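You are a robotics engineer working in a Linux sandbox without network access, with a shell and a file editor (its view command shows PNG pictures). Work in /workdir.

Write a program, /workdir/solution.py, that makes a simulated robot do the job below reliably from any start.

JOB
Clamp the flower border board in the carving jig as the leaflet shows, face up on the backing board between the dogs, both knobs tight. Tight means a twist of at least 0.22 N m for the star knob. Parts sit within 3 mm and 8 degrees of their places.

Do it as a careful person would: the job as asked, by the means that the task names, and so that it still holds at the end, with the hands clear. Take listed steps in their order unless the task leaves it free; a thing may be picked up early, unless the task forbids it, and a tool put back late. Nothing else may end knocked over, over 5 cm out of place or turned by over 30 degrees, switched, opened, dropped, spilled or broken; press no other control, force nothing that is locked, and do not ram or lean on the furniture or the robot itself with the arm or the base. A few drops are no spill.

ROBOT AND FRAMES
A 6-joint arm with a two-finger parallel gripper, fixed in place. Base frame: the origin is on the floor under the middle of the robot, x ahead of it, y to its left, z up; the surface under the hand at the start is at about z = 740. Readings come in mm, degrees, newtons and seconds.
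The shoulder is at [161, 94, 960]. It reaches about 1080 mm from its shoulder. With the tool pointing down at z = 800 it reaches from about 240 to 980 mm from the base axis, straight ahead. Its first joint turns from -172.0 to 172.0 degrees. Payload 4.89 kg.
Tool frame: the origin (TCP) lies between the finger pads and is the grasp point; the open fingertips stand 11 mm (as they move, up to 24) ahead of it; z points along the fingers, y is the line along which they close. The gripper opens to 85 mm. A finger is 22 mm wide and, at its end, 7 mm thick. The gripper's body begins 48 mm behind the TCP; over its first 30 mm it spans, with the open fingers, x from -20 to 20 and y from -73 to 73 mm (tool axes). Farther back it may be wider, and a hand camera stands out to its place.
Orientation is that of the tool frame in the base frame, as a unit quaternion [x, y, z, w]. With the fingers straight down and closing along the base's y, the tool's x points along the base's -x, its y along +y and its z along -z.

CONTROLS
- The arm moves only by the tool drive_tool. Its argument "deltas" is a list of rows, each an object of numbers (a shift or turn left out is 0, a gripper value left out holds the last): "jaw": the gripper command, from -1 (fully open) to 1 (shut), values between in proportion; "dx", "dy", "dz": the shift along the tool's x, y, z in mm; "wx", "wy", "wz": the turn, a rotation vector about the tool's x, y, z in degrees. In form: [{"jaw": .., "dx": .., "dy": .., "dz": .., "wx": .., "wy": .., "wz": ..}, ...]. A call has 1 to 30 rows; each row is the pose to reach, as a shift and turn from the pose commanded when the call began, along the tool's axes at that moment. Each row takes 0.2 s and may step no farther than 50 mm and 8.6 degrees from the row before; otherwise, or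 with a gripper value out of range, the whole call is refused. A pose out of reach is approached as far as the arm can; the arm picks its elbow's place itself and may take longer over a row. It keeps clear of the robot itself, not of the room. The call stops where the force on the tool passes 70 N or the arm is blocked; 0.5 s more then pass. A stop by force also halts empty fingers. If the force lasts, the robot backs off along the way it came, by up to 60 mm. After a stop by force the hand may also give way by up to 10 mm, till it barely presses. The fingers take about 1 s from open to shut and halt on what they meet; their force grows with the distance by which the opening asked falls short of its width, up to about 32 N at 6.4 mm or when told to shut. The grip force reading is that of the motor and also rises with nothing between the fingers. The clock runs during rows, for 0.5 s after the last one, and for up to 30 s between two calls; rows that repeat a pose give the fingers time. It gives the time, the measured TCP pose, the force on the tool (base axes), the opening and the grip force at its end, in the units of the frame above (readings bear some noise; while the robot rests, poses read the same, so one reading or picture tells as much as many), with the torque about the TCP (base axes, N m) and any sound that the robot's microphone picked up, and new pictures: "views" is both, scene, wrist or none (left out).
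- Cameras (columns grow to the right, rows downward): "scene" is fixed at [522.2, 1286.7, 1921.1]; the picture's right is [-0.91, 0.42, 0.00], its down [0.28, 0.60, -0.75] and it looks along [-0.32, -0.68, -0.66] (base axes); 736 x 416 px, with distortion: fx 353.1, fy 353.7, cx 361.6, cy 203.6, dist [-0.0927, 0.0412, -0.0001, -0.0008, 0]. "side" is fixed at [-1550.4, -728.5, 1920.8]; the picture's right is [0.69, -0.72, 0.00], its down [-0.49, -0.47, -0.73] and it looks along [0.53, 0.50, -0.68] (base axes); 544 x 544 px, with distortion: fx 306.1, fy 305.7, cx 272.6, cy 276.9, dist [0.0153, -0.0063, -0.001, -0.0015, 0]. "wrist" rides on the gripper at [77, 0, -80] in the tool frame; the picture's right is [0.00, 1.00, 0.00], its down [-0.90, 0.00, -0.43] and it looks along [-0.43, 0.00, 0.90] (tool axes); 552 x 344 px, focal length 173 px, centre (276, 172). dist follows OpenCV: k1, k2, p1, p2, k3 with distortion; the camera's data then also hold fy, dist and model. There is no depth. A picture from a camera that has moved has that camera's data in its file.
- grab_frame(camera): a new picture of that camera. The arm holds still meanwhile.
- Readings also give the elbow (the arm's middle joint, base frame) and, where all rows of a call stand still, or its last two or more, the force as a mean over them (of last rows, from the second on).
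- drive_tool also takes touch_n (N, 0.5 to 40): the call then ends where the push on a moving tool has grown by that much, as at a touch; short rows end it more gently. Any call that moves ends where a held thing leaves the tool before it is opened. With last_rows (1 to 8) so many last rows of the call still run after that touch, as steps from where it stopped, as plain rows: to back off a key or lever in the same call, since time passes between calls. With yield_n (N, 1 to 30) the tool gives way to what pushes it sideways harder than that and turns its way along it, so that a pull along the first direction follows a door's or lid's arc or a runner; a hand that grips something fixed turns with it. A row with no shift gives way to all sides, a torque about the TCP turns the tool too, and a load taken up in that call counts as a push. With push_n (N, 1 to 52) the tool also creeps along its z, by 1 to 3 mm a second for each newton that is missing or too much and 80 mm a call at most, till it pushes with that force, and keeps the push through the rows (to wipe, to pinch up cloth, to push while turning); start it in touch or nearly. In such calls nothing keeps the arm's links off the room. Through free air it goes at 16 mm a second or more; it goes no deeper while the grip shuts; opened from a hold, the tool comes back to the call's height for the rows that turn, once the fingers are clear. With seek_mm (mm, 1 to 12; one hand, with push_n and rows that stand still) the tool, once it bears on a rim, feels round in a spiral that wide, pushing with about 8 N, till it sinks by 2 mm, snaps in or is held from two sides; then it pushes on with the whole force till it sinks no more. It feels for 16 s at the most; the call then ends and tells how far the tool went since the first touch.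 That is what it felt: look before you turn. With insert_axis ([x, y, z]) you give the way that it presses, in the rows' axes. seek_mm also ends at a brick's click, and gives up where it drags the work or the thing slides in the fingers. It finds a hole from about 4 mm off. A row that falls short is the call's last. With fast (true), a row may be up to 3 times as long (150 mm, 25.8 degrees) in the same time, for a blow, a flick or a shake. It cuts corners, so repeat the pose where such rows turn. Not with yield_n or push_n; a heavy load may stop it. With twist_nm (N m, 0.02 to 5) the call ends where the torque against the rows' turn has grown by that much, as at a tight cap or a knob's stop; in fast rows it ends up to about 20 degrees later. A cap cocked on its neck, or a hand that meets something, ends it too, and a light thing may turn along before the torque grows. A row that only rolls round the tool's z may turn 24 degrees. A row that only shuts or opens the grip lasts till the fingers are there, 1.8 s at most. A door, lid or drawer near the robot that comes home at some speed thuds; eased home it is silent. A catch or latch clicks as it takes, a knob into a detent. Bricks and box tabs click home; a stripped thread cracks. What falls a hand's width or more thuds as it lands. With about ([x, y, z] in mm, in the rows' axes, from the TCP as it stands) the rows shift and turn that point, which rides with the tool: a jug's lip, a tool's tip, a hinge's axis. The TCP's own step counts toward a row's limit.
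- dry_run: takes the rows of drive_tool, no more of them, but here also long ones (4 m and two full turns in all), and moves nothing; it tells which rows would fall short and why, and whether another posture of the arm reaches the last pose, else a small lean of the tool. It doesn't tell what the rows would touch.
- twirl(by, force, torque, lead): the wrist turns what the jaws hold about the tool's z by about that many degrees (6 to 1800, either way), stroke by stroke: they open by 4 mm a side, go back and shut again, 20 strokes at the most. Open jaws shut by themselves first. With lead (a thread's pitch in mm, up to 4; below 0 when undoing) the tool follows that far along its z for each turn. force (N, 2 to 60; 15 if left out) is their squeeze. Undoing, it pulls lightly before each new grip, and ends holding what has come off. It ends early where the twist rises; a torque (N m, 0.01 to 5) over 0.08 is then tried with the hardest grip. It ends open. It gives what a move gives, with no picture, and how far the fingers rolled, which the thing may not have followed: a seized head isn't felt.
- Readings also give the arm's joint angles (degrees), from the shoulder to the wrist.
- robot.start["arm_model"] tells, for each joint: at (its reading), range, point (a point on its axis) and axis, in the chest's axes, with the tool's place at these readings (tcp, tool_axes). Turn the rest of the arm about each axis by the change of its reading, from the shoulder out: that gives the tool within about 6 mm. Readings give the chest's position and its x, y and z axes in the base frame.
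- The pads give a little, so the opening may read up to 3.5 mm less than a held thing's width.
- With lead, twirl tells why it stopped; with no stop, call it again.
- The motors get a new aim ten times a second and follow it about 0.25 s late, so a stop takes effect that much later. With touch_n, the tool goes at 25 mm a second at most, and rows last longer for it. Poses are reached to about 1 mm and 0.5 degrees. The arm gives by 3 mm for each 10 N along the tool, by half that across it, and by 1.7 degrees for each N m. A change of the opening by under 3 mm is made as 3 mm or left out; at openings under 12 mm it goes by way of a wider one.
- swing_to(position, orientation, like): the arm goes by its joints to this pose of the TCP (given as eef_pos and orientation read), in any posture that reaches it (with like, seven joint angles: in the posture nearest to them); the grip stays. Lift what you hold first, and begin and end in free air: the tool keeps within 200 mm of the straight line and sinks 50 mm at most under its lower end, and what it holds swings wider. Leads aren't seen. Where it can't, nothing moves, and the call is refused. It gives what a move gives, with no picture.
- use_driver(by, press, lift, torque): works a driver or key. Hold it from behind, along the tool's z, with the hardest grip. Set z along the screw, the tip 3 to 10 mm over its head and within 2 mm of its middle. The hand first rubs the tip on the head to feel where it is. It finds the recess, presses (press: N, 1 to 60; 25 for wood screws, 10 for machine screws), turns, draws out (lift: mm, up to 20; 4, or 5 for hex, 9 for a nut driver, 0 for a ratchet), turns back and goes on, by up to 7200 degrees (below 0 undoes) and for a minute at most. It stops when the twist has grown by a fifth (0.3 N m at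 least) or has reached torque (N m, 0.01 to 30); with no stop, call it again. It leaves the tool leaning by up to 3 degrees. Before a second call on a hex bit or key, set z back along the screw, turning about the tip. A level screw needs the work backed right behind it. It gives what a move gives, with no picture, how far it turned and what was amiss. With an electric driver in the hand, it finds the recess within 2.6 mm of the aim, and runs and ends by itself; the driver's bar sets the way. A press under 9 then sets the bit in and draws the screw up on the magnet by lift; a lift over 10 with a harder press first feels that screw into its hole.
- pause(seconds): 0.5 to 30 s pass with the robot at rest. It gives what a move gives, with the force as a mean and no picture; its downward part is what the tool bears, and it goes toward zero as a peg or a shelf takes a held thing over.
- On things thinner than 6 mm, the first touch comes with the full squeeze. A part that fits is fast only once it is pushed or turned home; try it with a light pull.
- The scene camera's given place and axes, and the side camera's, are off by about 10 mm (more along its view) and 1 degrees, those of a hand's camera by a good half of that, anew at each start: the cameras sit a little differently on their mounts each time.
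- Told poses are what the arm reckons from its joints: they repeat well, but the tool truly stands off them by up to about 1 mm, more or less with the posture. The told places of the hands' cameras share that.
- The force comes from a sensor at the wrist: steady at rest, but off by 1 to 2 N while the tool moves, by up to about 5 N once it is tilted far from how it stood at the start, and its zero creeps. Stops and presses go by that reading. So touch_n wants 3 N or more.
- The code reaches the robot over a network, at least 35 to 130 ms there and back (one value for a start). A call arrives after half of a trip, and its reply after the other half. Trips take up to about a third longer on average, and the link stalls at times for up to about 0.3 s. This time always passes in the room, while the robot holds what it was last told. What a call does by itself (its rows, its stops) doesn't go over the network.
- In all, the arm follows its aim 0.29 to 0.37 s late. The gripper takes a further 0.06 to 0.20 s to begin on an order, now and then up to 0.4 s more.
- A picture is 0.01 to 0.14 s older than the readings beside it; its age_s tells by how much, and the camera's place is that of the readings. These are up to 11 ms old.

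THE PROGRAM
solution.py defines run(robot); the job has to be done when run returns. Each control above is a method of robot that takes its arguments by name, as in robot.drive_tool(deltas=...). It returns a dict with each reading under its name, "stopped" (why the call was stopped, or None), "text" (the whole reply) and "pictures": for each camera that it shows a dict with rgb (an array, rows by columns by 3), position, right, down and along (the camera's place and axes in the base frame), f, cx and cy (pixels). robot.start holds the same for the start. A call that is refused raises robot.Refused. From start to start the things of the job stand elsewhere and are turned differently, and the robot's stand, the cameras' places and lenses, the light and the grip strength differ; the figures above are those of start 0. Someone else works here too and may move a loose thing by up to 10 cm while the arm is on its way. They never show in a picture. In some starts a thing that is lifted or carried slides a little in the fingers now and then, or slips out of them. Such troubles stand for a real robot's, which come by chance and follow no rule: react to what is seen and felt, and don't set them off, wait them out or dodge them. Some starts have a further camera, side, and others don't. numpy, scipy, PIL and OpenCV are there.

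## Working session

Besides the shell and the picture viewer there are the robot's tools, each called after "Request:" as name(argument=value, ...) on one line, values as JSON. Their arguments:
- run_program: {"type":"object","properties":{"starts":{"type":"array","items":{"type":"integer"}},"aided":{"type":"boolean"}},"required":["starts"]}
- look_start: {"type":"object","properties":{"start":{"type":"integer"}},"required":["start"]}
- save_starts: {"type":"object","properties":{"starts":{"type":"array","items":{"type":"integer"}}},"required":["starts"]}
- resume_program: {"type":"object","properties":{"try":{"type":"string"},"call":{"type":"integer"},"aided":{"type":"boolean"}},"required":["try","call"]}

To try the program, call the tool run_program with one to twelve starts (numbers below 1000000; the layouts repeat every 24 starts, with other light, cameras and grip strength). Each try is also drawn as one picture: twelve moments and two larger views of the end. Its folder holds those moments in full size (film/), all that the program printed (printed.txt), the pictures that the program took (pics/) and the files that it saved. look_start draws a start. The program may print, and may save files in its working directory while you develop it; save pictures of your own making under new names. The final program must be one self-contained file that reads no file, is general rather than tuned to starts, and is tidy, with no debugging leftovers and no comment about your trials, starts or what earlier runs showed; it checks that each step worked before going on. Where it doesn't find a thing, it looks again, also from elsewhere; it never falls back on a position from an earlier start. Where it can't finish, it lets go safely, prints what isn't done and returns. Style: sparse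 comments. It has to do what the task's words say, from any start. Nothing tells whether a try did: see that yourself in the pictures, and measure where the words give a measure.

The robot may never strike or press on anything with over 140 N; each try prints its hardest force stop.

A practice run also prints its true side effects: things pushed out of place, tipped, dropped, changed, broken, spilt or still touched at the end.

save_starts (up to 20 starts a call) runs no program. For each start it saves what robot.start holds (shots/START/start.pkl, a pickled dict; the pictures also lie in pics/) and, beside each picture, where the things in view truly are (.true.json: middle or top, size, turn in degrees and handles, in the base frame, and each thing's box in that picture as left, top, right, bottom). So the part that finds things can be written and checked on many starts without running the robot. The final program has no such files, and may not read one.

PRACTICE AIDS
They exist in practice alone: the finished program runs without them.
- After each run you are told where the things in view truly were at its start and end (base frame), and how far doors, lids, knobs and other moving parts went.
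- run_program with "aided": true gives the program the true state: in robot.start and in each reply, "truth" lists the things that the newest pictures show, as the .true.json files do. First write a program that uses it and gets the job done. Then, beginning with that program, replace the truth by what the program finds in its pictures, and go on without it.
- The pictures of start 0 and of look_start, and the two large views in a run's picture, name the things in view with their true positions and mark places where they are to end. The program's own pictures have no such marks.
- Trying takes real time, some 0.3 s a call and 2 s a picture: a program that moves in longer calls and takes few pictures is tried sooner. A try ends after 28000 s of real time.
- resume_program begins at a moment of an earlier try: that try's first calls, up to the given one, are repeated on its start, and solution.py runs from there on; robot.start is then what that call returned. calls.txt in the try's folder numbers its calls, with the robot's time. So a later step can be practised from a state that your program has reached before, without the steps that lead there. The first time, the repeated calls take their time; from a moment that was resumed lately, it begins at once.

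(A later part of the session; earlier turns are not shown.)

```bash
cd /workdir && cat src/f_job.py
```

```text
# ---------------------------------------------------------------- the job

STEPS = ([Part(DOG, flat_pose(x, y, 5)) for y in (41, -41) for x in (-65, 65)]
         + [Part(BACKING, flat_pose(0, 0, 8)), Part(FLOWER, flat_pose(0, 0, 26))]
         + [Part(kind, flat_pose(x, 0, z)) for kind, z in ((BAR, 44), (KNOB, 70)) for x in (STUD_X, -STUD_X)])
ATTEMPTS = 10
ROOMY, CRAMPED = 2.4, 0.6
DOG_HOLES = [flat_pose(RACK_X, RACK_Y + y, 5) for y in (81, 27, -27, -81)] + [flat_pose(x, y, 5) for x, y, _ in HOLES]

# Views as x, y, z, yaw and tilt of the tool.
JIG_VIEWS = [(0, 0, 280, -90, -10), (0, -60, 280, -90, -20), (-90, 40, 280, -90, -10), (90, 40, 280, -90, -10)]
HOLE_VIEWS = [(0, -40, 150, -90, 0), (0, 0, 125, 0, 0), (0, 0, 125, 70, 0), (0, -30, 125, -90, 28),
              (0, 0, 125, 180, 0), (0, 20, 170, -90, -25)]
BENCH_VIEWS = [(40, 20, 230, -90, -15), (-250, 20, 230, -90, -15)]
FURTHER_VIEWS = [(-380, -40, 210, -180, -15), (-80, -70, 210, -180, -15), (-40, -70, 210, 0, -15),
                 (200, -70, 170, 0, -15)]


def rests_on(upper, lower):
    """Whether one step's part bears on another's."""
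    beside = abs(upper.pose.p[0] - lower.pose.p[0]) > upper.kind.half[0] + lower.kind.half[0]
    return DOG not in (upper.kind, lower.kind) and upper.pose.p[2] > lower.pose.p[2] and not beside


class Job:
    def __init__(self, robot):
        self.arm = Arm(robot)
        self.bench = None
        self.leaflet = []
        self.placed, self.loose = {}, []
        self.tight = set()
        self.load, self.grasp = None, None

    @property
    def parts(self):
        return [*self.placed.values(), *self.loose]

    def blocks(self, without=None):
        return FIXTURE + self.leaflet + [part.block for part in self.parts if part is not without]

    def missing(self, kind):
        return sum(step.kind is kind for step in STEPS) - sum(part.kind is kind for part in self.parts)

    @property
    def holding(self):
        return self.load is not None and abs(self.arm.opening - self.grasp.width) < 7

    # Moving about

    def way(self, target, body, turning_place):
        """Stops on the lowest way to a pose over the target that passes everything, and the poses along it."""
        start, blocks = self.arm.tool, self.blocks()
        for height in np.arange(target.p[2], max(target.p[2], 260) + 1, 6):
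            stops = [start.raised(max(height - start.p[2], 0)), target.raised(height - target.p[2])]
            if turning_place is not None:
                stops[1:1] = [Pose(np.r_[turning_place[:2], height], axes) for axes in (start.R, target.R)]
            poses = [pose for leg in zip(stops, stops[1:]) for pose in self.arm.path(*leg, 20)]
            if all(is_clear(pose(body), blocks, 11) for pose in stops[:1] + poses[::-1]):
                break
        return stops, poses

    def cross(self, target, opening=None):
        """Go to the target, or to a pose right over it. The hand turns on the way, or where the arm has reach for it."""
        arm = self.arm
        openings = np.linspace(arm.opening, arm.opening if opening is None else opening, 4)
        body = np.concatenate([hand_points(each) for each in set(openings.round())])
        if self.load:
            body = np.r_[body, Part(self.load, self.grasp.held).surface]
        for turning_place in (None, target.p, arm.tool.p, (0, 80), None):
            (rise, *stops), poses = self.way(target, body, turning_place)
            if all(arm.solve(pose) is not None for pose in poses):
                break
        return ((rise.p[2] < arm.tool.p[2] + 1 or arm.move(rise, 25))
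                and all(arm.move(stop, opening=opening) for stop in stops))

    def go(self, target, opening=None):
        return self.cross(target, opening) and (self.arm.tool.p[2] < target.p[2] + 3 or self.arm.move(target))

    def has_room(self, tool, blocks, openings, margin=ROOMY):
        if not all(is_clear(tool(hand_points(opening)), blocks, margin) for opening in openings):
            return False
        wrist = self.arm.wrist_points(tool)
        return wrist is not None and is_clear(wrist, blocks, 65)

    def view_from(self, x, y, z, yaw, tilt):
        """Bring the camera to about this view, nearer to the robot if need be. Returns whether it is there."""
        robot = self.arm.frame.inverse()([0, 0, 0]) * [1, 1, 0]
        for nearer in (0, 20, 40, 70, 100):
            pose = Pose([x, y, z] + robot / np.linalg.norm(robot) * nearer, hand_axes(yaw, tilt))
            if self.has_room(pose, self.blocks(), [85], 20):
                return self.go(pose, 85)
        return False

    def look(self):
        view = self.arm.look()
        if self.bench is None:
            self.bench = bench_colour(view)
        return read_colours(view, self.bench)

    def looks(self, places):
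        return [self.look() for place in places if self.view_from(*place)]

    def close_looks(self, spot):
        """Pictures of a spot from three sides."""
        views = []
        for yaw in (-90, -10, -170, 60, 120):
            if len(views) < 3:
                views += self.looks([(*(spot + yawed(yaw) @ [15, 0, 105]), yaw, 0)])
        return views

    # Finding things

    def find_jig(self):
        arm = self.arm
        home = arm.told_tool
        views = [View(picture, home if name == "wrist" else None) for name, picture in arm.reply["pictures"].items()]
        for bearing in (0, 50, -50, None):
            for guess in ranked_guesses(views)[:3]:
                arm.frame = guess
                for place in JIG_VIEWS:
                    holes = match_holes(arm.look()) if self.view_from(*place) else None
                    if holes is not None:
                        arm.frame = guess @ flat_pose(*holes.mean(0), heading(holes[4] - holes[0]))
                        return
            if bearing is not None:
                arm.frame = flat_pose(0, 0, 0)
                arm.move(Pose(yawed(bearing) @ [600, 0, home.p[2]], hand_axes(bearing + 180, -15)))
                views = [arm.look()]
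        raise Trouble("the carving jig was not found")

    def measure_jig(self):
        """Fix the jig's frame and the camera's seat by looking at the dog holes from all sides."""
        arm, seen = self.arm, []
        for count, place in enumerate(HOLE_VIEWS * 2, 1):
            if self.view_from(*place):
                view = arm.look()
                rims = hole_rims(view)
                if len(rims) >= 4:
                    seen.append((view, rims))
                    frame, mount, error = calibrate(seen, arm.frame, arm.mount)
                    if error < 0.6 and np.linalg.norm(frame.p - arm.frame.p) < 30:
                        arm.frame, arm.mount = frame, mount
                    else:
                        seen.pop()
            if count >= len(HOLE_VIEWS) and len(seen) >= 5:
                return
        raise Trouble("the dog holes could not be measured")

    def is_new(self, part):
        return is_clear(part.pose.p, self.leaflet + [other.block for other in self.parts], 2)

    def note(self, part, views):
        if part.kind is FLOWER:
            ways = [part.turned(*spin) for spin in np.r_[np.zeros((1, 3)), 180 * np.eye(3)]]
            part = max((way for way in ways if way.pose.R[2, 2] > -0.3),
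                       key=lambda way: sum(rosette_side(way, view) for view in views))
        self.loose.append(part)

    def note_upright(self, views):
        for kind in filter(self.missing, KINDS):
            blocks, guesses = self.blocks()[1:], [step for step in STEPS if step.kind is kind]
            guesses += ([Part(DOG, pose) for pose in DOG_HOLES] if kind is DOG
                        else search(kind, views, self.parts, np.eye(3), count=6))
            fits = [fit(guess, views, blocks, ON_BENCH) for guess in guesses if self.is_new(guess)]
            for part, merit in sorted(fits, key=lambda each: -each[1]):
                if merit > 0.72 and self.missing(kind) and self.is_new(part):
                    if kind is not KNOB or fit(part.turned(180, 0, 0), views, blocks, ON_BENCH)[1] < merit + 0.02:
                        self.note(part, views)

    def note_fallen(self, kind, views):
        tried = []
        for merit, rough in sightings(kind, views, self.parts, self.blocks()[1:]):
            spot, size = rough.pose.p, kind.half[0]
            if merit < 0.25 or len(tried) == 4 or not self.missing(kind):
                return
            if self.is_new(rough) and all(np.linalg.norm(spot - other) > 30 + size / 2 for other in tried):
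                tried.append(spot)
                close = self.close_looks(spot)
                for merit, part in sightings(kind, close, self.parts, self.blocks()[1:]):
                    if merit > 0.55 and np.linalg.norm(part.pose.p - spot) < 40 + size and self.is_new(part):
                        self.note(part, close)
                        break

    def in_place(self, part, views, leeway):
        """The part as the pictures show it where it is meant to sit, or None. Looks closer if in doubt."""
        for closer in (False, True):
            views = self.close_looks(part.pose.p) if closer else views
            seen, merit = fit(part, views, self.blocks(part)[1:], ON_BENCH)
            near = np.linalg.norm(seen.pose.p - part.pose.p) < leeway + (part.kind.half[0] < 50)
            square = part.kind.round or np.linalg.norm(rotation_between(part.pose.R, seen.pose.R)) < 5
            right_way = part.kind is not FLOWER or sum(rosette_side(seen, view) for view in views) > 0.1
            if merit > 0.65 and near and square and right_way:
                return seen
        return None

    def check_placed(self, views):
        """Strike off the parts that are no longer in their places, and what was put on top of them."""
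        for step in reversed(STEPS):
            above = [other for other in self.placed if rests_on(other, step)]
            hidden = any(np.allclose(other.pose.p[:2], step.pose.p[:2]) for other in above)
            if step in self.placed and not hidden and not self.in_place(self.placed[step], views, 2.6):
                if self.tight.intersection(above):
                    raise Trouble(f"the {step.kind.name} has moved under a tightened knob")
                for other in above + [step]:
                    del self.placed[other]
                self.tight.discard(step)

    def survey(self, after_mishap=False):
        """Check the parts that were put in, and find the others."""
        views = self.looks(BENCH_VIEWS)
        self.leaflet = leaflet_blocks(views) or self.leaflet
        self.loose = []
        self.check_placed(views)
        if not after_mishap:
            self.note_upright(views)
        if any(map(self.missing, KINDS)):
            views += self.looks(FURTHER_VIEWS)
            self.note_upright(views)
            for kind in filter(self.missing, KINDS):
                self.note_fallen(kind, views)

    # Planning

    def reachable(self, grasp, goals, blocks, margin=ROOMY):
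        """The first of the goals at which the hand has room to let go."""
        for goal in goals:
            tool = grasp.tool(goal)
            if (tool.R[2, 2] < -0.45 and abs(tool.R[2, 1]) < 0.55
                    and self.has_room(tool, blocks, [grasp.width + 10], margin)
                    and self.has_room(tool.raised(70), blocks, [])):
                return goal
        return None

    def plan(self, part, goals, without, margin):
        """A grasp on the part and the goal that it can be taken to, or None."""
        blocks = self.blocks(without)
        others = [other.block for other in self.loose if other is not without]
        if not is_clear(part.surface + 8 * UP, blocks[len(FIXTURE):], -4):
            return None
        goals = [goal for goal in goals if all(is_clear(Part(part.kind, goal.raised(lift)).surface, others, -0.5)
                                               for lift in (0, 20))]
        goals.sort(key=lambda goal: np.linalg.norm(rotation_between(part.pose.R, goal.R)))
        uprights = np.reshape([goal.R[2] for goal in goals], (-1, 3))
        for grasp in grasps(part, margin < ROOMY) if goals else []:
            if (uprights @ grasp.held.R[2] < -0.45).any():
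                tool = grasp.tool(part.pose)
                goal = (is_clear(tool(hand_points(grasp.opening)), [part.block], 0.5)
                        and self.has_room(tool, blocks, [grasp.opening, grasp.width], margin)
                        and self.has_room(tool.raised(70), blocks, []) and self.reachable(grasp, goals, blocks, margin))
                if goal:
                    return grasp, goal
        return None

    def bench_places(self, part, rest):
        """Poses on the freest patches of the bench where a part can be put down to be gripped anew."""
        blocks, poses = self.blocks(part)[1:], []
        for yaw in range(0, 360, 45):
            shape = Part(part.kind, Pose(np.zeros(3), yawed(yaw) @ rest))
            spots = grid(np.arange(-340, 141, 40), np.arange(-40, 161, 40), BENCH - shape.bottom).reshape(-1, 1, 3)
            room = np.min([each.distance(spots + shape.surface[::5]).min(1) for each in blocks], 0)
            if room.max() > 20:
                poses.append(shape.pose.shifted(spots[room.argmax(), 0]))
        return poses

    def candidates(self, step):
        parts = [part for part in self.loose if part.kind is step.kind]
        return sorted(parts, key=lambda part: np.linalg.norm(part.pose.p - step.pose.p))

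    def fittings(self, step, margin):
        """(part, goals, final) for taking a part to its place, or to the bench for a better grip."""
        turns = [0] if step.kind is FLOWER else range(0, 360, step.kind.period)
        goals = [step.pose.nudged([0, 0, 0, 0, 0, yaw]) for yaw in turns]
        if step.kind in (BACKING, BAR):
            goals += [goal.nudged([0, 0, 0, 180, 0, 0]) for goal in goals]
        for part in self.candidates(step):
            yield part, goals, True
        for part, rest in itertools.product(self.candidates(step), rests(step.kind)):
            places = self.bench_places(part, rest)
            yield part, [pose for pose in places if self.plan(Part(part.kind, pose), goals, part, margin)], False

    def hindrances(self, step):
        """Loose parts that lie on the step's place, or at or next to a part for it."""
        wanted = [part.block for part in [step] + self.candidates(step)]
        parts = [part for part in self.loose if not is_clear(part.surface, wanted, 15)]
        return sorted(parts, key=lambda part: (is_clear(part.surface, wanted[:1], 15), -part.pose.p[2]))

    def clearings(self, step, margin):
        for part in self.hindrances(step):
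            for rest in rests(part.kind):
                yield part, self.bench_places(part, rest), False

    def choose(self, step, margins):
        """A loose part, a grasp, where to take it and whether that is its place."""
        for errands, margin in itertools.product((self.fittings, self.clearings), margins):
            for part, goals, final in errands(step, margin):
                plan = self.plan(part, goals, part, margin)
                if plan:
                    return part, *plan, final
        return None

    # Handling

    def reach_for(self, part, grasp):
        """Bring the open fingers round a part, looking on the way whether it still lies there."""
        for height in (85, 30):
            target = grasp.tool(part.pose).raised(height)
            if not (self.go(target, grasp.opening) if height > 30 else self.arm.move(target)):
                return False
            view, blocks = self.look(), self.blocks(part)
            seen, merit = fit(part, [view], blocks[1:], ON_BENCH)
            if merit > 0.6:
                part.pose = seen.pose
            gone = merit < 0.45 and outline(part, view, blocks[1:])[2] > 0.35
            if gone or not self.has_room(grasp.tool(part.pose), blocks, [grasp.opening], CRAMPED - 1):
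                return False
        if np.linalg.norm(grasp.tool(part.pose).p[:2] - self.arm.tool.p[:2]) > 3:
            self.arm.move(grasp.tool(part.pose).raised(30))
        return self.arm.move(grasp.tool(part.pose), 5, touch_n=8)

    def pick(self, part, grasp):
        arm = self.arm
        if self.reach_for(part, grasp):
            arm.set_jaws(0)
            place = arm.tool.inverse()(part.pose.p)
            place[1] = grasp.held.p[1]
            self.load, self.grasp = part.kind, Grasp(Pose(place, grasp.held.R), grasp.width, grasp.opening)
            if self.holding and arm.move(arm.tool.raised(25), 8) and self.holding:
                self.loose.remove(part)
                return True
        return False

    def check_grip(self):
        """Look how the load sits in the fingers, and allow for it if it has slid."""
        view, held = self.look(), self.grasp.held
        freedom = np.array([2 * (self.load.half[0] < 50), 0.5, 3, 0, 3, 1])
        seen, merit = fit(Part(self.load, view.tool @ held), [view], [], freedom, view.tool.R, (8, 6, 4, 3, 2, 2))
        now = view.tool.inverse() @ seen.pose
        now.p[1] = held.p[1]
        now.R = turn([0, rotation_between(now.R.T, held.R.T)[1], 0]) @ held.R
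        slid = np.linalg.norm(Part(self.load, now).points - Part(self.load, held).points, axis=1).max()
        if merit > 0.7 and slid > 2.3:
            self.grasp.held = now

    def lower(self, goal, fitted, slack=5.5):
        """Carry the load to a pose and lower it till it bears. Returns whether it bears at the right height."""
        arm = self.arm
        if not self.cross(self.grasp.tool(goal).raised(40)):
            return False
        self.check_grip()
        target = self.grasp.tool(goal)
        if np.linalg.norm(target.p[:2] - arm.tool.p[:2]) > 1.5:
            arm.move(target.raised(arm.tool.p[2] - target.p[2]))
        if self.holding:
            arm.move(target.raised(-6 if fitted else -20), 5, touch_n=6)
        if self.holding and fitted and arm.tool.p[2] > target.p[2] + 2.5:
            arm.feel_in()
        left = arm.tool.p[2] - target.p[2]
        return self.holding and (-slack < left < 3 if fitted else left < 8)

    def let_go(self):
        """Open the fingers and draw them up."""
        arm = self.arm
        if self.load:
            arm.set_jaws(max(arm.opening, self.grasp.width) + 10)
        self.load = None
        if arm.tool.R[2, 2] > -0.95:
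            arm.move(arm.tool.nudged([0, 0, -12, 0, 0, 0]))
        arm.move(arm.tool.raised(75), 25)

    def drag(self, part):
        """Draw a part that the fingers cannot get round into the open, with their tips on its top."""
        arm, blocks, points = self.arm, self.blocks(part), part.surface
        shift = max(disc(30, 0), key=lambda by: sum(min(clearance(points + by, [each]), 25) for each in blocks[1:]))
        top = part.pose.p + UP * (points[:, 2].max() - part.pose.p[2] + fingertip(0))
        for yaw in (-90, 0, 180, 90):
            tool = Pose(top, hand_axes(yaw))
            if all(self.has_room(pose, blocks, [0]) for pose in (tool, tool.shifted(shift))):
                if self.go(tool.raised(15), 0) and not arm.move(tool.raised(-12), 5, touch_n=8):
                    arm.move(arm.tool.shifted(shift - 2 * UP), 5)
                self.let_go()
                return

    def put_aside(self):
        """Lay a load that is still in the hand on the bench."""
        if self.holding:
            part = Part(self.load, self.arm.tool @ self.grasp.held)
            for rest in rests(self.load):
                goal = self.reachable(self.grasp, self.bench_places(part, rest), self.blocks())
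                if goal and self.lower(goal, False):
                    break
            else:
                if self.holding:
                    self.arm.move(self.arm.tool.raised(-200), 5, touch_n=6)
        self.let_go()

    def put_in(self, step, margins):
        choice = self.choose(step, margins)
        if not choice:
            for part in self.hindrances(step)[:1]:
                self.drag(part)
            return False
        part, grasp, goal, final = choice
        if not self.pick(part, grasp):
            self.let_go()
        elif not any(self.holding and self.lower(goal, final, slack) for slack in (2, 5.5, 5.5)):
            self.put_aside()
        else:
            if final and step.kind is DOG:
                # Dogs at the outer side of their holes leave the boards the most room.
                self.arm.move(self.arm.tool.shifted([0, 1.5 * np.sign(goal.p[1]), 0.4]))
            self.let_go()
            seen = final and self.in_place(Part(step.kind, goal), [self.look()], 2.0)
            if seen:
                self.placed[step] = seen if step.kind is KNOB else Part(step.kind, goal)
        return step in self.placed

    def find_on_stud(self, knob):
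        """See how far a knob has been turned and run down. Returns whether it is seen."""
        x, y, _ = knob.pose.p
        for closer in (False, True):
            views = self.close_looks(knob.pose.p) if closer else [self.look()]
            fits = [fit(Part(KNOB, flat_pose(x, y, SEATED + 3, yaw)), views, self.blocks(knob)[1:], ON_STUD)
                    for yaw in (0, 20, 40)]
            seen, merit = max(fits, key=lambda each: each[1])
            if merit > 0.7:
                knob.pose = seen.pose
                return True
        return False

    def tighten(self, step):
        arm, knob, twist = self.arm, self.placed[step], 0.0
        flats, yaw = heading(knob.pose.R[:, 0]) + 30, heading(arm.tool.R[:, 1]) - 90
        tool = Pose(knob.pose.p + UP * (fingertip(34.4) - 4), hand_axes(yaw + wrap(flats - yaw, 60)))
        if self.go(tool.raised(35), 50) and arm.move(tool, 5, touch_n=8) and any(arm.twirl() for _ in range(4)):
            twist = arm.wring()
        arm.set_jaws(50)
        self.let_go()
        if self.find_on_stud(knob) and knob.pose.p[2] < SEATED + 3.5 and twist > TIGHT:
            self.tight.add(step)
        return step in self.tight

    def open_steps(self):
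        return [step for step in STEPS if step not in (self.tight if step.kind is KNOB else self.placed)]

    def work(self):
        """Do the steps in order, looking everything over after each sort of part and after each mishap."""
        self.find_jig()
        self.measure_jig()
        self.survey()
        attempts = Counter()
        while steps := self.open_steps():
            for step in (step for step in steps if step.kind is steps[0].kind):
                attempts[step] += 1
                if attempts[step] > ATTEMPTS:
                    raise Trouble(f"a {step.kind.name} could not be fitted")
                margins = (ROOMY,) if attempts[step] % 2 else (ROOMY, CRAMPED)
                done = (step in self.placed or self.put_in(step, margins)) and (step.kind is not KNOB or self.tighten(step))
                if not done:
                    break
            self.survey(after_mishap=not done)


def run(robot):
    job = Job(robot)
    try:
        job.work()
        print("The flower border board is clamped and both knobs are tight.")
    except (Trouble, robot.Refused) as trouble:
        undone = ", ".join(step.kind.name for step in job.open_steps())
        print(f"Stopped: {trouble}. Not done: {undone or 'seating the board'}.")
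        job.put_aside()
```

```bash
cd /workdir && cat src/d_model.py src/e_see.py
```

```text
# ---------------------------------------------------------------- things and grasps

@dataclass
class Block:
    """A box, or a cylinder along its z, that the hand has to keep off."""
    pose: Pose
    half: tuple
    round: bool = False

    def distance(self, points):
        local = self.pose.inverse()(points)
        if self.round:
            local = np.stack([np.hypot(local[..., 0], local[..., 1]), 0 * local[..., 0], local[..., 2]], -1)
        outside = abs(local) - self.half
        return np.linalg.norm(np.maximum(outside, 0), axis=-1) + np.minimum(outside.max(-1), 0)

    def hides(self, eye, points):
        start, ends = self.pose.inverse()(eye), self.pose.inverse()(points)
        rays = np.where(abs(ends - start) < 1e-6, 1e-6, ends - start)
        half = np.array(self.half) - 0.7
        low, high = (-half - start) / rays, (half - start) / rays
        enter, leave = np.minimum(low, high).max(-1), np.maximum(low, high).min(-1)
        return (enter < leave) & (enter < 1) & (leave > 0)


def block(x0, x1, y0, y1, z0, z1):
    return Block(flat_pose((x0 + x1) / 2, (y0 + y1) / 2, (z0 + z1) / 2),
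                 (abs(x1 - x0) / 2, abs(y1 - y0) / 2, (z1 - z0) / 2))


FIXTURE = [block(-2000, 300, -450, 330, BENCH - 60, BENCH),
           block(-PLATE[0], PLATE[0], -PLATE[1], PLATE[1], BENCH - 20, 0),
           block(RACK_X - 18, RACK_X + 18, RACK_Y - 108, RACK_Y + 108, BENCH - 20, 0)]
for end in (-1, 1):
    FIXTURE += [block(end * 134, end * 158, -21, 21, -5, 36),
                block(end * 134, end * 158, 15, 21, 30, 42), block(end * 134, end * 158, -21, -15, 30, 42),
                Block(flat_pose(end * STUD_X, 0, STUD_TOP / 2), (4, 4, STUD_TOP / 2), True)]


def disc(radius, z, x=0.0, y=0.0, count=24):
    angles = np.linspace(0, 2 * np.pi, count, endpoint=False)
    return np.c_[x + radius * np.cos(angles), y + radius * np.sin(angles), np.full(count, float(z))]


def slab(length, width, height):
    return [corners(-length / 2, length / 2, -width / 2, width / 2, -height / 2, height / 2)]


def star():
    lobes = [np.r_[disc(6, -2, x, y, 12), disc(6, 10, x, y, 12)] for x, y, _ in disc(13.4, 0, count=6)]
    return [np.r_[disc(9, -11), disc(9, 11)], np.r_[disc(16, -2), disc(16, 10)], *lobes]


@dataclass(eq=False)
class Kind:
    """A kind of part: its frame is in its middle, with z up as it sits in the jig."""
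    name: str
    half: tuple
    pieces: list
    period: int
    grip_height: float = 0.0
    round: bool = False


DOG = Kind("bench dog", (12, 12, 25), [np.r_[disc(12, -5), disc(12, 22), disc(9.5, 25)],
                                       np.r_[disc(7, -25), disc(7, -5)]], 30, 10, True)
BACKING = Kind("backing board", (110, 28, 8), slab(220, 56, 16), 180)
FLOWER = Kind("flower board", (110, 28, 10), slab(220, 56, 20), 180)
BAR = Kind("clamp bar", (30, 14, 8), slab(60, 28, 16), 180)
KNOB = Kind("star knob", (20, 20, 11), star(), 60, 4, True)
KINDS = (FLOWER, BACKING, BAR, KNOB, DOG)


@dataclass(eq=False)
class Part:
    kind: Kind
    pose: Pose

    @property
    def block(self):
        return Block(self.pose, self.kind.half, self.kind.round)

    @property
    def points(self):
        return self.pose(np.concatenate(self.kind.pieces))

    @property
    def surface(self):
        x, y, z = self.kind.half
        if not self.kind.round:
            return self.pose(shell(-x, x, -y, y, -z, z, 8))
        points = np.concatenate(self.kind.pieces)
        return self.pose(np.r_[points, (points[:24] + points[24:48]) / 2])

    @property
    def bottom(self):
        return self.points[:, 2].min()

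    def turned(self, x, y, z):
        return Part(self.kind, self.pose.nudged([0, 0, 0, x, y, z]))


def shell(x0, x1, y0, y1, z0, z1, step):
    axes = [np.linspace(a, b, int(np.ceil(abs(b - a) / step)) + 1) for a, b in ((x0, x1), (y0, y1), (z0, z1))]
    points = np.stack(np.meshgrid(*axes, indexing="ij"), -1)
    outer = np.ones(points.shape[:3], bool)
    outer[1:-1, 1:-1, 1:-1] = False
    return points[outer]


@lru_cache
def hand_points(opening):
    """Points on the gripper, the wrist and the camera, in the tool frame."""
    half, tip = opening / 2, fingertip(opening)
    finger = np.r_[shell(-11, 11, half, half + 7.5, tip - 38, tip, 5.5),
                   shell(-8, 8, half + 7, half + 14, tip - 45, tip - 12, 6),
                   shell(-15, 15, half, half + 34, tip - 62, tip - 42, 8),
                   shell(-20, 20, 0, 58 + 0.18 * opening, -80, -48, 10)]
    body = [disc(42 if z > -150 else 50, z) for z in range(-75, -300, -15)]
    return np.concatenate([finger, finger * [1, -1, 1], *body, shell(45, 102, -28, 28, -115, -66, 9)])


def clearance(points, blocks):
    return min((float(each.distance(points).min()) for each in blocks), default=np.inf)


def is_clear(points, blocks, margin):
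    return all(each.distance(points).min() > margin for each in blocks)


@dataclass
class Grasp:
    held: Pose
    width: float
    opening: float

    def tool(self, pose):
        """The tool's pose with the held part at a pose."""
        return pose @ self.held.inverse()


def closing_lines(kind):
    """(line in the part's frame, width along it, cost) for each way to close the jaws on a part."""
    lines = [(sign * line, 2 * half, 40 * (1 - line[1])) for line, half in zip(np.eye(3), kind.half)
             for sign in (1, -1) if half < 35 and (line[2] or not kind.round)]
    if kind is DOG:
        lines += [(line, 24, 0) for line in disc(1, 0, count=12)]
    if kind is KNOB:
        lines += [(line, 40, 40) if index % 2 else (line, 34.4, 0) for index, line in enumerate(disc(1, 0, count=12))]
    return lines


def grasps(part, cramped):
    """Grasps on a part as it lies, the plain and firm ones first."""
    options = []
    depths, gaps = ((6.5, 2, -2, -5), (8, 4)) if cramped else ((8, 6.5, 5, 2), (16, 8))
    asides = (0, 20, -20, 38, -38, 92, -92) if part.kind.half[0] > 50 else (0, 5, -5, 10, -10)
    for line, width, cost in closing_lines(part.kind):
        y = part.pose.R @ line
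        if abs(y[2]) > 0.73:
            continue
        z = (y * y[2] - UP) / np.sqrt(1 - y[2] ** 2)
        plumb = np.c_[np.cross(y, z), y, z]
        middle = part.pose([0, 0, 0 if line[2] else part.kind.grip_height])
        cost += 60 * abs(y[2]) + abs(wrap(heading(plumb[:, 0]) - 90)) / 16
        for tilt in (0, -12, 12, -20, 20, -28, 30, -40, -50, -60):
            axes = plumb @ turn([0, -tilt, 0])
            reach = 10 * np.cos(np.radians(tilt)) + 11 * abs(np.sin(np.radians(tilt)))
            tcp = middle - z * reach - axes[:, 2] * (fingertip(width) - 10)
            for depth, aside, gap in itertools.product(depths, asides, gaps):
                if abs(aside) == 10 and abs(tilt) < 25:
                    continue
                tool = Pose(tcp + z * depth + plumb[:, 0] * aside, axes)
                awkward = 1.2 * abs(tilt) + 0.9 * (8 - depth) ** 2 + 9 * abs(aside) ** 0.5 + 1.5 * (16 - gap)
                options.append((cost + awkward, Grasp(tool.inverse() @ part.pose, width, width + gap)))
    return [grasp for _, grasp in sorted(options, key=lambda option: option[0])]




# ---------------------------------------------------------------- seeing the parts

# Lit and shaded colour of each material, as shades relative to the bench.
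PALETTE = {"bench": [(0.02, 0.0, 0.2), (0.0, 0.0, -0.7)],
           "worn bench": [(0.14, 0.04, 0.35), (0.07, 0.02, 0.0)],
           "plate": [(0.29, 0.13, 0.6), (0.35, 0.22, -0.35)],
           "paper": [(0.05, -0.24, 1.0), (0.05, -0.2, 0.4)],
           BACKING: [(0.2, 0.04, 0.87), (0.26, 0.15, 0.0)],
           FLOWER: [(0.6, 0.14, 0.3), (0.73, 0.42, -0.65)],
           BAR: [(0.57, 0.28, 0.42), (0.72, 0.6, -0.65)],
           DOG: [(0.36, -0.05, -0.05), (0.44, 0.1, -0.75)],
           KNOB: [(0.06, -0.22, -0.25), (0.09, -0.17, -1.2)]}
SPREAD = np.float32([0.04, 0.045, 0.14])
ON_BENCH = np.array([15.0, 15, 0, 0, 0, 15])
ON_STUD = np.array([2.0, 2, 10, 0, 0, 15])
ANYHOW = np.array([15.0, 15, 10, 15, 15, 15])


def bench_colour(view, usual=None):
    places = grid(np.arange(-450, 270, 8), np.arange(-140, 220, 8), BENCH)
    pixels = view.project(places)
    bare = view.sees(pixels) & ((abs(places[..., 0]) > 180) | (abs(places[..., 1]) > 105))
    colours = shades(view.sample(view.smooth, pixels))[bare]
    if usual is not None:
        colours = colours[(abs(colours - usual) < [0.1, 0.08, 0.5]).all(1)]
    return np.median(colours, 0) if len(colours) > 60 else usual


def read_colours(view, usual):
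    """Give the view each material's share of every pixel."""
    colours = (shades(view.smooth) - np.float32(bench_colour(view, usual))) / SPREAD
    weights = {}
    for material, ends in PALETTE.items():
        lit, shaded = np.float32(ends) / SPREAD
        off, line = colours - lit, shaded - lit
        off -= np.clip(off @ line / (line @ line), 0, 1)[..., None] * line
        weights[material] = (1 + (off ** 2).sum(-1) / 6) ** -4
    total = sum(weights.values()) + 0.01
    view.like = {material: weight / total for material, weight in weights.items()}
    view.like[FLOWER], view.like[BAR] = (view.like[FLOWER] + 0.6 * view.like[BAR], view.like[BAR] + 0.3 * view.like[FLOWER])
    return view


def outline(part, view, blocks):
    """Visible points of the silhouette in the part's frame, their normals in the picture, and the visible share."""
    if view.camera.inverse()(part.points)[:, 2].min() < 10:
        return np.zeros((0, 3)), np.zeros((0, 2)), 0.0
    pieces, hulls = part.kind.pieces, []
    if not part.kind.round:
        upper = abs(part.pose.R[2]).argmax()
        pieces = pieces + [pieces[0][pieces[0][:, upper] * part.pose.R[2, upper] > 0]]
    for piece in pieces:
        pixels = view.project(part.pose(piece))
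        order = cv2.convexHull(np.float32(pixels), returnPoints=False)[:, 0]
        sides = np.roll(pixels[order], -1, 0) - pixels[order]
        normals = sides[:, ::-1] * [1, -1] / np.maximum(np.linalg.norm(sides, axis=1, keepdims=True), 1e-9)
        hulls.append((piece[order], normals, (normals * pixels[order]).sum(1)))
    found = []
    for ring, normals, _ in hulls:
        sides = np.roll(ring, -1, 0) - ring
        lengths = np.linalg.norm(sides, axis=1)
        stations = np.arange(0.7, lengths.sum(), 1.4 + part.kind.half[0] / 50)
        side = np.searchsorted(np.cumsum(lengths), stations)
        points = ring[side] + sides[side] * (1 - (np.cumsum(lengths)[side] - stations) / lengths[side])[:, None]
        pixels = view.project(part.pose(points))
        outer = np.all([(pixels @ edges.T - limits).max(1) > -0.05 for _, edges, limits in hulls], 0)
        found.append(np.c_[points, normals[side]][outer | (not part.kind.round)])
    points, normals = np.split(np.concatenate(found), [3], 1)
    places = part.pose(points)
    pixels = view.project(places)
    visible = view.sees(pixels + 2 * normals) & view.sees(pixels - 2 * normals)
    for each in blocks:
        visible &= ~each.hides(view.camera.p, places)
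    return points[visible], normals[visible], float(visible.mean())


def edge_offsets(view, kind, pixels, normals, reach):
    """How far along each normal the part's edge shows, and how clearly."""
    steps = np.arange(-reach - 2, reach + 2.1, 0.5)
    lines = pixels[:, None] + normals[:, None] * steps[:, None]
    colours, like = view.sample(view.smooth, lines), view.sample(view.like[kind], lines)
    change = colours[:, 6:-2] - colours[:, 2:-6]
    change = np.linalg.norm(change - 0.5 * change.mean(2, keepdims=True), axis=2)
    change *= 25 / (20 + colours.mean((1, 2)))[:, None]
    strength = change * (0.05 + like[:, :-8]) * (1 - 0.75 * like[:, 8:]) * view.sees(lines[:, 4:-4])
    steps = steps[4:-4]
    peak = steps[(np.sqrt(strength) * np.exp(-0.5 * (steps / reach) ** 2)).argmax(1)]
    near = abs(steps - peak[:, None]) < 1.6
    weight = np.maximum(change - 0.6 * (change * near).max(1, keepdims=True), 0) * near + 1e-9
    return weight @ steps / weight.sum(1), np.clip((strength * near).max(1) / 2, 0, 1)


def fit(part, views, blocks, freedom, axes=np.eye(3), reaches=(8, 6, 4, 3, 2, 2)):
    """Lay the part's silhouette on the pictures. Returns the part and how well it fits, from 0 to 1."""
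    def moved(x):
        shift, spin = (x[:6] * freedom).reshape(2, 3) @ axes.T
        if part.kind is DOG:
            spin -= part.pose.R[:, 2] * (part.pose.R[:, 2] @ spin)
        return Pose(part.pose.p + shift, turn(spin) @ part.pose.R)

    x, agreement = np.zeros(7), 0.0
    for reach in reaches:
        pose, rows, says, fills, shown = moved(x), [], [], [], 0.0
        trials = [moved(x + 1e-3 * unit) for unit in np.eye(7)[:6]]
        for view in views:
            points, normals, share = outline(Part(part.kind, pose), view, blocks)
            if len(points) > 8:
                pixels = view.project(pose(points))
                slopes = [((view.project(trial(points)) - pixels) * normals).sum(1) / 1e-3 for trial in trials]
                rows.append(np.c_[np.transpose(slopes), np.full(len(points), 0.2),
                                  np.transpose(edge_offsets(view, part.kind, pixels, normals, reach))])
                says.append(1 / np.maximum((normals @ normals.T > 0.7).sum(1), 10))
                fills.append(view.sample(view.like[part.kind], view.project(pose(points * 0.7))[None])[0])
                shown += share
        if not rows:
            return part, 0.0
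        slopes, offsets, clarity = np.split(np.concatenate(rows), [7, 8], 1)
        offsets, clarity, step = offsets[:, 0] - 0.2 * x[6], clarity[:, 0], np.zeros(7)
        for _ in range(4):
            weight = clarity / (1 + ((offsets - slopes @ step) / (0.3 * reach)) ** 2) ** 1.5 * 2 / reach
            step = np.linalg.solve(slopes.T * weight @ slopes + np.eye(7), slopes.T * weight @ offsets - x)
        x += step
        agreement = (np.average(clarity / (1 + (offsets - slopes @ step) ** 4), weights=np.concatenate(says))
                     * min(1, shown / 0.35) * min(1, np.concatenate(fills).mean() / 0.55))
    return Part(part.kind, moved(x)), float(agreement)


def rests(kind):
    """Ways in which a part can lie or lean on a level top, the right way up first."""
    side, end, over = turn([90, 0, 0]), turn([0, 90, 0]), turn([180, 0, 0])
    others = {DOG: [end, over], KNOB: [turn([0, 48, 0]), end, over], BAR: [side, end]}
    return [np.eye(3)] + others.get(kind, [turn([59, 0, 0]), turn([-59, 0, 0]), turn([28, 0, 0]), side])


def level(places, parts):
    """Height of the broad top that a thing at these places would lie on."""
    heights = np.full(places.shape[:-1], BENCH)
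    for each in FIXTURE[1:3] + [part.block for part in parts if part.kind in (BACKING, FLOWER)]:
        inside = (abs(each.pose.inverse()(places * [1, 1, 0] + UP * each.pose.p[2])[..., :2]) < each.half[:2]).all(-1)
        heights[inside] = np.maximum(heights[inside], each.pose.p[2] + each.half[2])
    return heights


def search(kind, views, known, rest, lift=0.0, count=4, step=2):
    """Rough poses where the pictures may show a part of this kind, other than the known parts."""
    shape = np.concatenate(kind.pieces) @ rest.T
    places = grid(np.arange(-520, 300, step), np.arange(-280, 270, step), 0)
    places[..., 2] = level(places, known) + lift
    alike = [part.points for part in known if part.kind is kind or (kind is BAR and part.kind is FLOWER and part.bottom < -20)]
    alike += [corners(end * 134, end * 158, -21, 21, 0, 42) for end in (-1, 1) if kind is DOG]
    total, seen = np.zeros((2, *places.shape[:2]), np.float32)
    for view in views:
        like = view.like[kind].copy()
        for points in alike:
            if view.camera.inverse()(points)[:, 2].min() > 10:
                cv2.fillConvexPoly(like, cv2.convexHull(np.int32(np.round(view.project(points)))), 0)
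        pixels = view.project(places + UP * 0.8 * np.ptp(shape[:, 2]))
        total += view.sample(like, pixels) * view.sees(pixels)
        seen += view.sees(pixels)
    evidence = total / np.maximum(seen, 1)
    middle = int(np.linalg.norm(shape[:, :2], axis=1).max() / step) + 6
    best, best_yaw = np.zeros((2, *seen.shape), np.float32)
    for yaw in range(0, kind.period if rest[2, 2] ** 2 > 0.5 else 360, 4 if kind.half[0] > 50 else 15):
        inside = np.zeros((2 * middle + 1,) * 2, np.float32)
        for piece in kind.pieces:
            cells = (piece @ (yawed(yaw) @ rest).T)[:, :2] / step + middle
            cv2.fillConvexPoly(inside, cv2.convexHull(np.int32(np.round(cells))), 1)
        ring = cv2.dilate(inside, np.ones((9, 9))) - cv2.dilate(inside, np.ones((3, 3)))
        score = cv2.filter2D(evidence, -1, inside / inside.sum() - 0.8 * ring / ring.sum())
        best_yaw[score > best] = yaw
        best = np.maximum(best, score)
    found = []
    while len(found) < count and best.max() > 0.2:
        row, column = np.unravel_index(best.argmax(), best.shape)
        found.append(Part(kind, Pose(places[row, column] - UP * shape[:, 2].min(), yawed(best_yaw[row, column]) @ rest)))
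        cv2.circle(best, (int(column), int(row)), int(kind.half[0] / step), 0, -1)
    return found


def rosette_side(board, view):
    """Above 0 if the carved rosette, paler than the drawn ones, shows at the +x end of the board's +z face."""
    def paleness(end):
        pixels = view.project(board.pose(grid(end * np.arange(52, 80, 2), np.arange(-14, 15, 2), 10)))
        return shades(view.sample(view.smooth, pixels))[view.sees(pixels)] @ [-2, 0, 1]

    ahead, behind = paleness(1), paleness(-1)
    shows = min(len(ahead), len(behind)) > 80 and board.pose.inverse()(view.camera.p)[2] > 40
    return np.median(ahead) - np.median(behind) if shows else 0.0


def leaflet_blocks(views):
    """The leaflet that leans back behind the jig, found by the line where it meets the bench."""
    places = grid(np.arange(-330, 280, 4), np.arange(-100, -300, -2), BENCH)
    foot = []
    for view in views:
        pixels = view.project(places)
        paper = cv2.erode(view.sample(view.like["paper"], pixels) * view.sees(pixels), np.ones((3, 3))) > 0.5
        bench = view.sample(view.like["bench"] + view.like["worn bench"], pixels) * view.sees(pixels) > 0.5
        foot += [places[row, column] for column, row in enumerate(paper.argmax(0))
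                 if row > 5 and bench[row - 5, column]]
    best, blocks = 15, []
    for yaw in range(-40, 41):
        local = np.reshape(foot, (-1, 3)) @ yawed(yaw)
        near = abs(local[:, 1, None] - local[:, 1]) < 4
        if len(foot) and near.sum(1).max() > best:
            line = local[near[near.sum(1).argmax()]]
            best, middle = len(line), [line[:, 0].min() + LEAFLET[0] - 4, np.median(line[:, 1]) + 2, BENCH]
            pose = Pose(yawed(yaw) @ middle, yawed(yaw) @ turn([35, 0, 0]))
            blocks = [Block(pose.nudged([0, -LEAFLET[1], LEAFLET[2], 0, 0, 0]), np.add(LEAFLET, [10, 0, 0]))]
    return blocks


def sightings(kind, views, known, blocks):
    """(fit, part) for what may be a part of this kind, lying or leaning in any way, the best first."""
    found = []
    for rest, lift in itertools.product(rests(kind), (0, 14, 30)):
        for guess in search(kind, views, known, rest, lift, 3):
            lying, merit = fit(guess, views, blocks, ON_BENCH)
            leaning, other = fit(lying, views, blocks, ANYHOW, reaches=(6, 4, 3, 2, 2))
            found += [(merit - 0.15 * (lift > 0), lying), (other - 0.12, leaning)]
    return sorted(found, key=lambda sighting: -sighting[0])
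```

```bash
cd /workdir && ls dev runs | head -100 && cat dev/wrap.py dev/drop.py dev/ed.py dev/res.py dev/mkexp.py dev/st.py; cat /tmp/h.py
```

```text
dev:
S.pkl
ba0.py
ba1.py
base.py
c2.py
cal12.pkl
col.py
drop.py
ed.py
ev.py
exp.py
fm.py
lg.py
lib.py
m.py
mkexp.py
ov.py
res.py
st.py
sum.sh
t1.py
t10.py
t11.py
t12.py
t13.py
t14.py
t2.py
t3.py
t4.py
t5.py
t6.py
t7.py
t8.py
t9.py
tr.py
truthjob.py
wrap.py

runs:
003_start10
004_start0
005_start12
006_start12
007_start12
008_start12
009_start12
010_start12
011_start8
012_start1
012_start10
012_start11
012_start19
012_start2
012_start23
012_start3
012_start4
012_start5
012_start6
012_start7
012_start9
013_start1
014_start1
015_start1
015_start19
015_start23
015_start6
016_start1
016_start10
016_start19
016_start2
016_start4
016_start8
017_start11
017_start13
017_start3
017_start5
017_start7
017_start9
018_start5
019_start5
020_start12
020_start14
020_start15
020_start16
020_start17
020_start18
020_start20
020_start5
021_start5
022_start5
023_start5
024_start5
025_start5
026_start5
027_start5
028_start2
029_start2
030_start2
031_start2


import pickle, time, traceback
OUT = []; LOG = []
def say(*a): OUT.append(' '.join(map(str, a)))
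class Guard(BaseException): pass
class Rec:
    def __init__(s, robot):
        s.robot = robot; s.start = robot.start; s.Refused = robot.Refused; s.truth = None; s.n = 0
    def __getattr__(s, k):
        f = getattr(s.robot, k)
        def g(**kw):
            s.n += 1
            if s.n > 1100: raise Guard('too many calls')
            r = f(**kw)
            if k == 'grab_frame': s.truth = r.get('truth'); s.pic = r['pictures'][kw['camera']]
            ex = [l[:110] for l in r['text'].split('\n') if not l.startswith(('t:','eef','orien','ft_','gripper_w','grasp_f','joint','elbow','chest','mean f','taken','stops so far')) and 'changed by as much' not in l and 'it sank and bears' not in l]
            if ex: say('      >', s.n, k, r.get('t'), ex)
            return r
        return g
def short(x):
    if isinstance(x, Part): return f"{x.kind.name}{x.pose.p.round(1).tolist()}y{heading(x.pose.R[:,0]):.0f}t{np.degrees(np.arccos(np.clip(x.pose.R[2,2],-1,1))):.0f}"
    if isinstance(x, Pose): return f"P{x.p.round(1).tolist()}"
    if isinstance(x, Grasp): return f"G{x.held.p.round(1).tolist()}w{x.width}/{x.opening}"
    if isinstance(x, Kind): return x.name
    if isinstance(x, float): return '%.2f' % x
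    if isinstance(x, (tuple, list)): return '(' + ' '.join(map(short, x)) + ')' if len(x) < 12 and not (x and isinstance(x[0], View)) else '..'
    if isinstance(x, np.ndarray): return str(x.round(1).tolist())
    return str(x)
JOB = []; TAG = ['']
def trace(cls, name, extra=lambda s: ''):
    f = getattr(cls, name)
    def g(s, *a, **k):
        old = TAG[0]; TAG[0] = name; t = time.process_time(); pre = short(a)
        try: r = f(s, *a, **k)
        finally: TAG[0] = old
        arm = JOB[0].arm
        say(f"{arm.robot.n} t{arm.reply['t']:.0f} L{len(LOG)} {name}", pre, '=', short(r), extra(s), 'cpu%.0f' % (time.process_time() - t) if time.process_time() - t > 3 else '')
        return r
    setattr(cls, name, g)
for n in ('find_jig', 'choose', 'reach_for', 'put_aside', 'in_place', 'note_fallen', 'find_on_stud', 'drag'): trace(Job, n)
trace(Job, 'measure_jig', lambda s: short((s.arm.frame, heading(s.arm.frame.R[:, 0]), s.arm.mount)))
trace(Job, 'survey', lambda s: short(s.loose))
trace(Job, 'pick', lambda s: f'w{s.arm.opening} tilt{np.degrees(np.arcsin(s.arm.tool.R[2,0])):.0f}')
trace(Job, 'check_grip', lambda s: short(s.grasp))
trace(Job, 'lower', lambda s: f'w{s.arm.opening} at{short(s.arm.tool @ s.grasp.held)} tilt{np.degrees(np.arcsin(s.arm.tool.R[2,0])):.0f}')
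trace(Job, 'tighten'); trace(Job, 'put_in')
trace(Arm, 'twirl', lambda s: f"{s.reply.get('fingers rolled')} z{s.tool.p[2]:.1f} j{s.angles[5]:.0f} F{s.reply['ft_force']}")
trace(Arm, 'twist', lambda s: f'w{s.opening} g{s.reply["grasp_force"]}'); trace(Arm, 'wring')
_look = Arm.look
def look(arm):
    v = _look(arm); j = JOB[0]
    LOG.append(dict(tag=TAG[0], pic=arm.robot.pic, tool=(arm.told_tool.p, arm.told_tool.R), opening=arm.opening, truth=arm.robot.truth, frame=(arm.frame.p, arm.frame.R), mount=arm.mount, t=arm.reply['t'], n=arm.robot.n, bench=j.bench,
                    known=[(p.kind.name, p.pose.p, p.pose.R, p in j.placed.values()) for p in j.parts], load=j.load and (j.load.name, j.grasp.held.p, j.grasp.held.R)))
    return v
Arm.look = look
_fit = fit
def fit(part, views, *a, **k):
    r = _fit(part, views, *a, **k)
    if TAG[0] in ('reach_for', 'check_grip', 'in_place', 'find_on_stud'):
        say('    fit', TAG[0], 'q%.2f' % r[1], (r[0].pose.p - part.pose.p).round(1).tolist(), rotation_between(part.pose.R, r[0].pose.R).round(1).tolist())
    return r
_init = Job.__init__
def init(s, robot): _init(s, robot); JOB[:] = [s]
Job.__init__ = init
_run = run
def run(robot):
    del OUT[:], LOG[:]
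    try: _run(Rec(robot))
    except BaseException: say(traceback.format_exc()); print('CRASH', traceback.format_exc()[-300:])
    finally: pickle.dump(LOG, open('log.pkl', 'wb')); open('out.txt', 'w').write('\n'.join(OUT) + '\n')


DROP = {DOG: 0.3, BACKING: 0.6, FLOWER: 0.6, BAR: 0.5, KNOB: 0.7}
ST = {}
_drive = Arm.drive
def drive(arm, rows, opening=None, **options):
    j = JOB[0]
    if ST.get('job') is not j: ST.update(job=j, rng=np.random.default_rng(int(arm.robot.start['pictures']['wrist']['rgb'].sum())), done=set())
    if j.load and TAG[0] == 'lower' and len(j.placed) not in ST['done'] and not options and np.hypot(*(arm.tool.R @ rows[-1][:3])[:2]) > 60:
        ST['done'].add(len(j.placed))
        if ST['rng'].random() < DROP[j.load]:
            k = int(ST['rng'].integers(0, len(rows) - 1))
            deltas = [dict(zip(ROW_KEYS, map(float, row))) for row in rows[:k + 3]]
            for d in deltas[k:]: d['jaw'] = 1 - (arm.opening + 14) / 42.5
            arm.reply = arm.robot.drive_tool(deltas=deltas)
            arm.set_jaws(0)
            say('FORCED DROP', j.load.name, short(arm.tool), k, len(rows))
            return 'left'
    return _drive(arm, rows, opening, **options)
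Arm.drive = drive
def skip(s, step): s.tight.add(step); return True
Job.tighten = skip
_survey = Job.survey
def survey(s, *a, **k):
    n = len(LOG); _survey(s, *a, **k); seen = []
    for l in LOG[n:]:
        for t in l['truth'] or []:
            p = s.arm.frame.inverse()(t['centre'])
            if t['name'].split()[-1] in ('dog', 'board', 'bar', 'knob') and t['name'] in ('bench dog', 'pale backing board', 'flower border board', 'clamp bar', 'star knob') and all(np.linalg.norm(p - q) > 3 for q in seen):
                seen.append(p)
                d = min(np.linalg.norm(p - q.pose.p) for q in s.parts)
                if d > 2.5 or t['tilt'] > 3: say('   TRUE', t['name'], p.round(0).tolist(), 'tilt', t['tilt'], 'off %.1f' % d)
Job.survey = survey
def sub(f,a,b,new):
    s=open(f).read();i=s.index(a);j=s.index(b,i) if b else len(s);open(f,'w').write(s[:i]+new+s[j:])
def rep(f,a,b):
    s=open(f).read();assert a in s,a;open(f,'w').write(s.replace(a,b))
A,B,C,D,E,F=['/workdir/src/'+n+'.py' for n in 'a_head b_view c_arm d_model e_see f_job'.split()]
# usage: python dev/res.py RUN CALL  -> solution.py resuming the job loop at that call (tightening stubbed)
import sys,os;sys.path.insert(0,'/workdir/dev')
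from lib import *
r,n=sys.argv[1],int(sys.argv[2]);L=load(r);l=[x for x in L if x['n']>n][0]
s=int(r.split('start')[1])%24
st=pickle.load(open(f'/workdir/runs/{r}/start.pkl','rb')) if os.path.exists(f'/workdir/runs/{r}/start.pkl') else pickle.load(open(f'/workdir/shots/{s}/start.pkl','rb'))
tl=lambda x:np.asarray(x).tolist()
extra={k:(st[k] if k!='arm_model' else {a:tl(b) for a,b in st[k].items()}) for k in ('arm_model','chest position','chest axes')}
placed=[(min(range(len(STEPS)),key=lambda i:(STEPS[i].kind.name!=k)*1e3+np.linalg.norm(STEPS[i].pose.p-p)),tl(p),tl(R)) for k,p,R,pl in l['known'] if pl]
os.system('cd /workdir; sh mk.sh drop')
open('/workdir/solution.py','a').write(f'''
DROP = dict.fromkeys(DROP, 0)
Arm.drive = _drive
_ainit = Arm.__init__
def ainit(s, robot):
    robot.start = dict(robot.start, **{extra!r}); _ainit(s, robot)
Arm.__init__ = ainit
def fj(s):
    s.arm.frame = Pose(np.array({tl(l['frame'][0])}), np.array({tl(l['frame'][1])})); s.arm.mount = np.array({tl(l['mount'])}); s.bench = np.array({tl(l['bench'])})
    for i, p, R in {placed!r}:
        s.placed[STEPS[i]] = Part(STEPS[i].kind, Pose(np.array(p), np.array(R)))
        if STEPS[i].kind is KNOB: s.tight.add(STEPS[i])
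Job.find_jig = fj
Job.measure_jig = lambda s: None
''')
print(len(placed),'placed')
# usage: python dev/mkexp.py RUN FILE -> solution.py = final + FILE with ARM set up
import sys,os;sys.path.insert(0,'/workdir/dev')
from lib import *
r=sys.argv[1];l=load(r)[-1];s=int(r.split('start')[1])%24;st=pickle.load(open(f'/workdir/shots/{s}/start.pkl','rb'));tl=lambda x:np.asarray(x).tolist()
extra={k:(st[k] if k!='arm_model' else {a:tl(b) for a,b in st[k].items()}) for k in ('arm_model','chest position','chest axes')}
os.system('cd /workdir; sh mk.sh final')
open('/workdir/solution.py','a').write(f'''

def setup(robot):
    robot.start = dict(robot.start, **{extra!r}); arm = Arm(robot)
    arm.frame = Pose(np.array({tl(l['frame'][0])}), np.array({tl(l['frame'][1])})); arm.mount = np.array({tl(l['mount'])})
    return arm
'''+open(sys.argv[2]).read())
import sys,re,glob,numpy as np
for r in sys.argv[1:]:
    T=open(f'/workdir/runs/{r}/out.txt').read()
    b=re.findall(r'lower \(P\[0.0, 0.0, (?:8|26).0\].*= True.*atP\[([^\]]*)\]',T)
    d=np.array([[float(x) for x in m.split(',')] for m in re.findall(r'in_place \(bench dog.* 2.60\) = bench dog\[([^\]]*)\]',T)]).reshape(-1,3)
    w=re.findall(r'wring \(\) = ([\d.]+)',T)
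    mis=len(re.findall(r'put_in .*= False',T));sl=T.count('left the tool')
    q={}
    for k,v in re.findall(r'fit (\w+) q([\d.]+)',T): q[k]=min(q.get(k,1),float(v))
    print(r,'boards y',[x.split(',')[1].strip() for x in b],'dogs|y| %.2f'%abs(d[:,1]).mean() if len(d) else '','feel',T.count('went since'),'wring',*w,'mishaps',mis,'slips',sl,'stops',T.count('passed its limit'),'minq',*['%s %.2f'%(k[:5],v) for k,v in q.items() if k!='find_on_stud'])
def run(robot):
    arm = setup(robot); last = [None]
    def st(tag):
        r = arm.reply
        T = robot.grab_frame(camera='wrist')['truth']
        d = [(*map(int,arm.frame.inverse()(t['centre']).round(0)), t['tilt'], int(t['yaw'])) for t in T if t['name'] in ('pale backing board', 'bench dog')]
        print(tag, arm.tool.p.round(1), r['ft_force'], str(r['stopped'])[:4], d[0], *(d[1:] if d[1:] != last[0] else '')); last[0] = d[1:]
    t0 = arm.tool
    def to(x, y, z, *a, **k): return arm.move(Pose(np.r_[x, y, z], t0.R), *a, **k)
```

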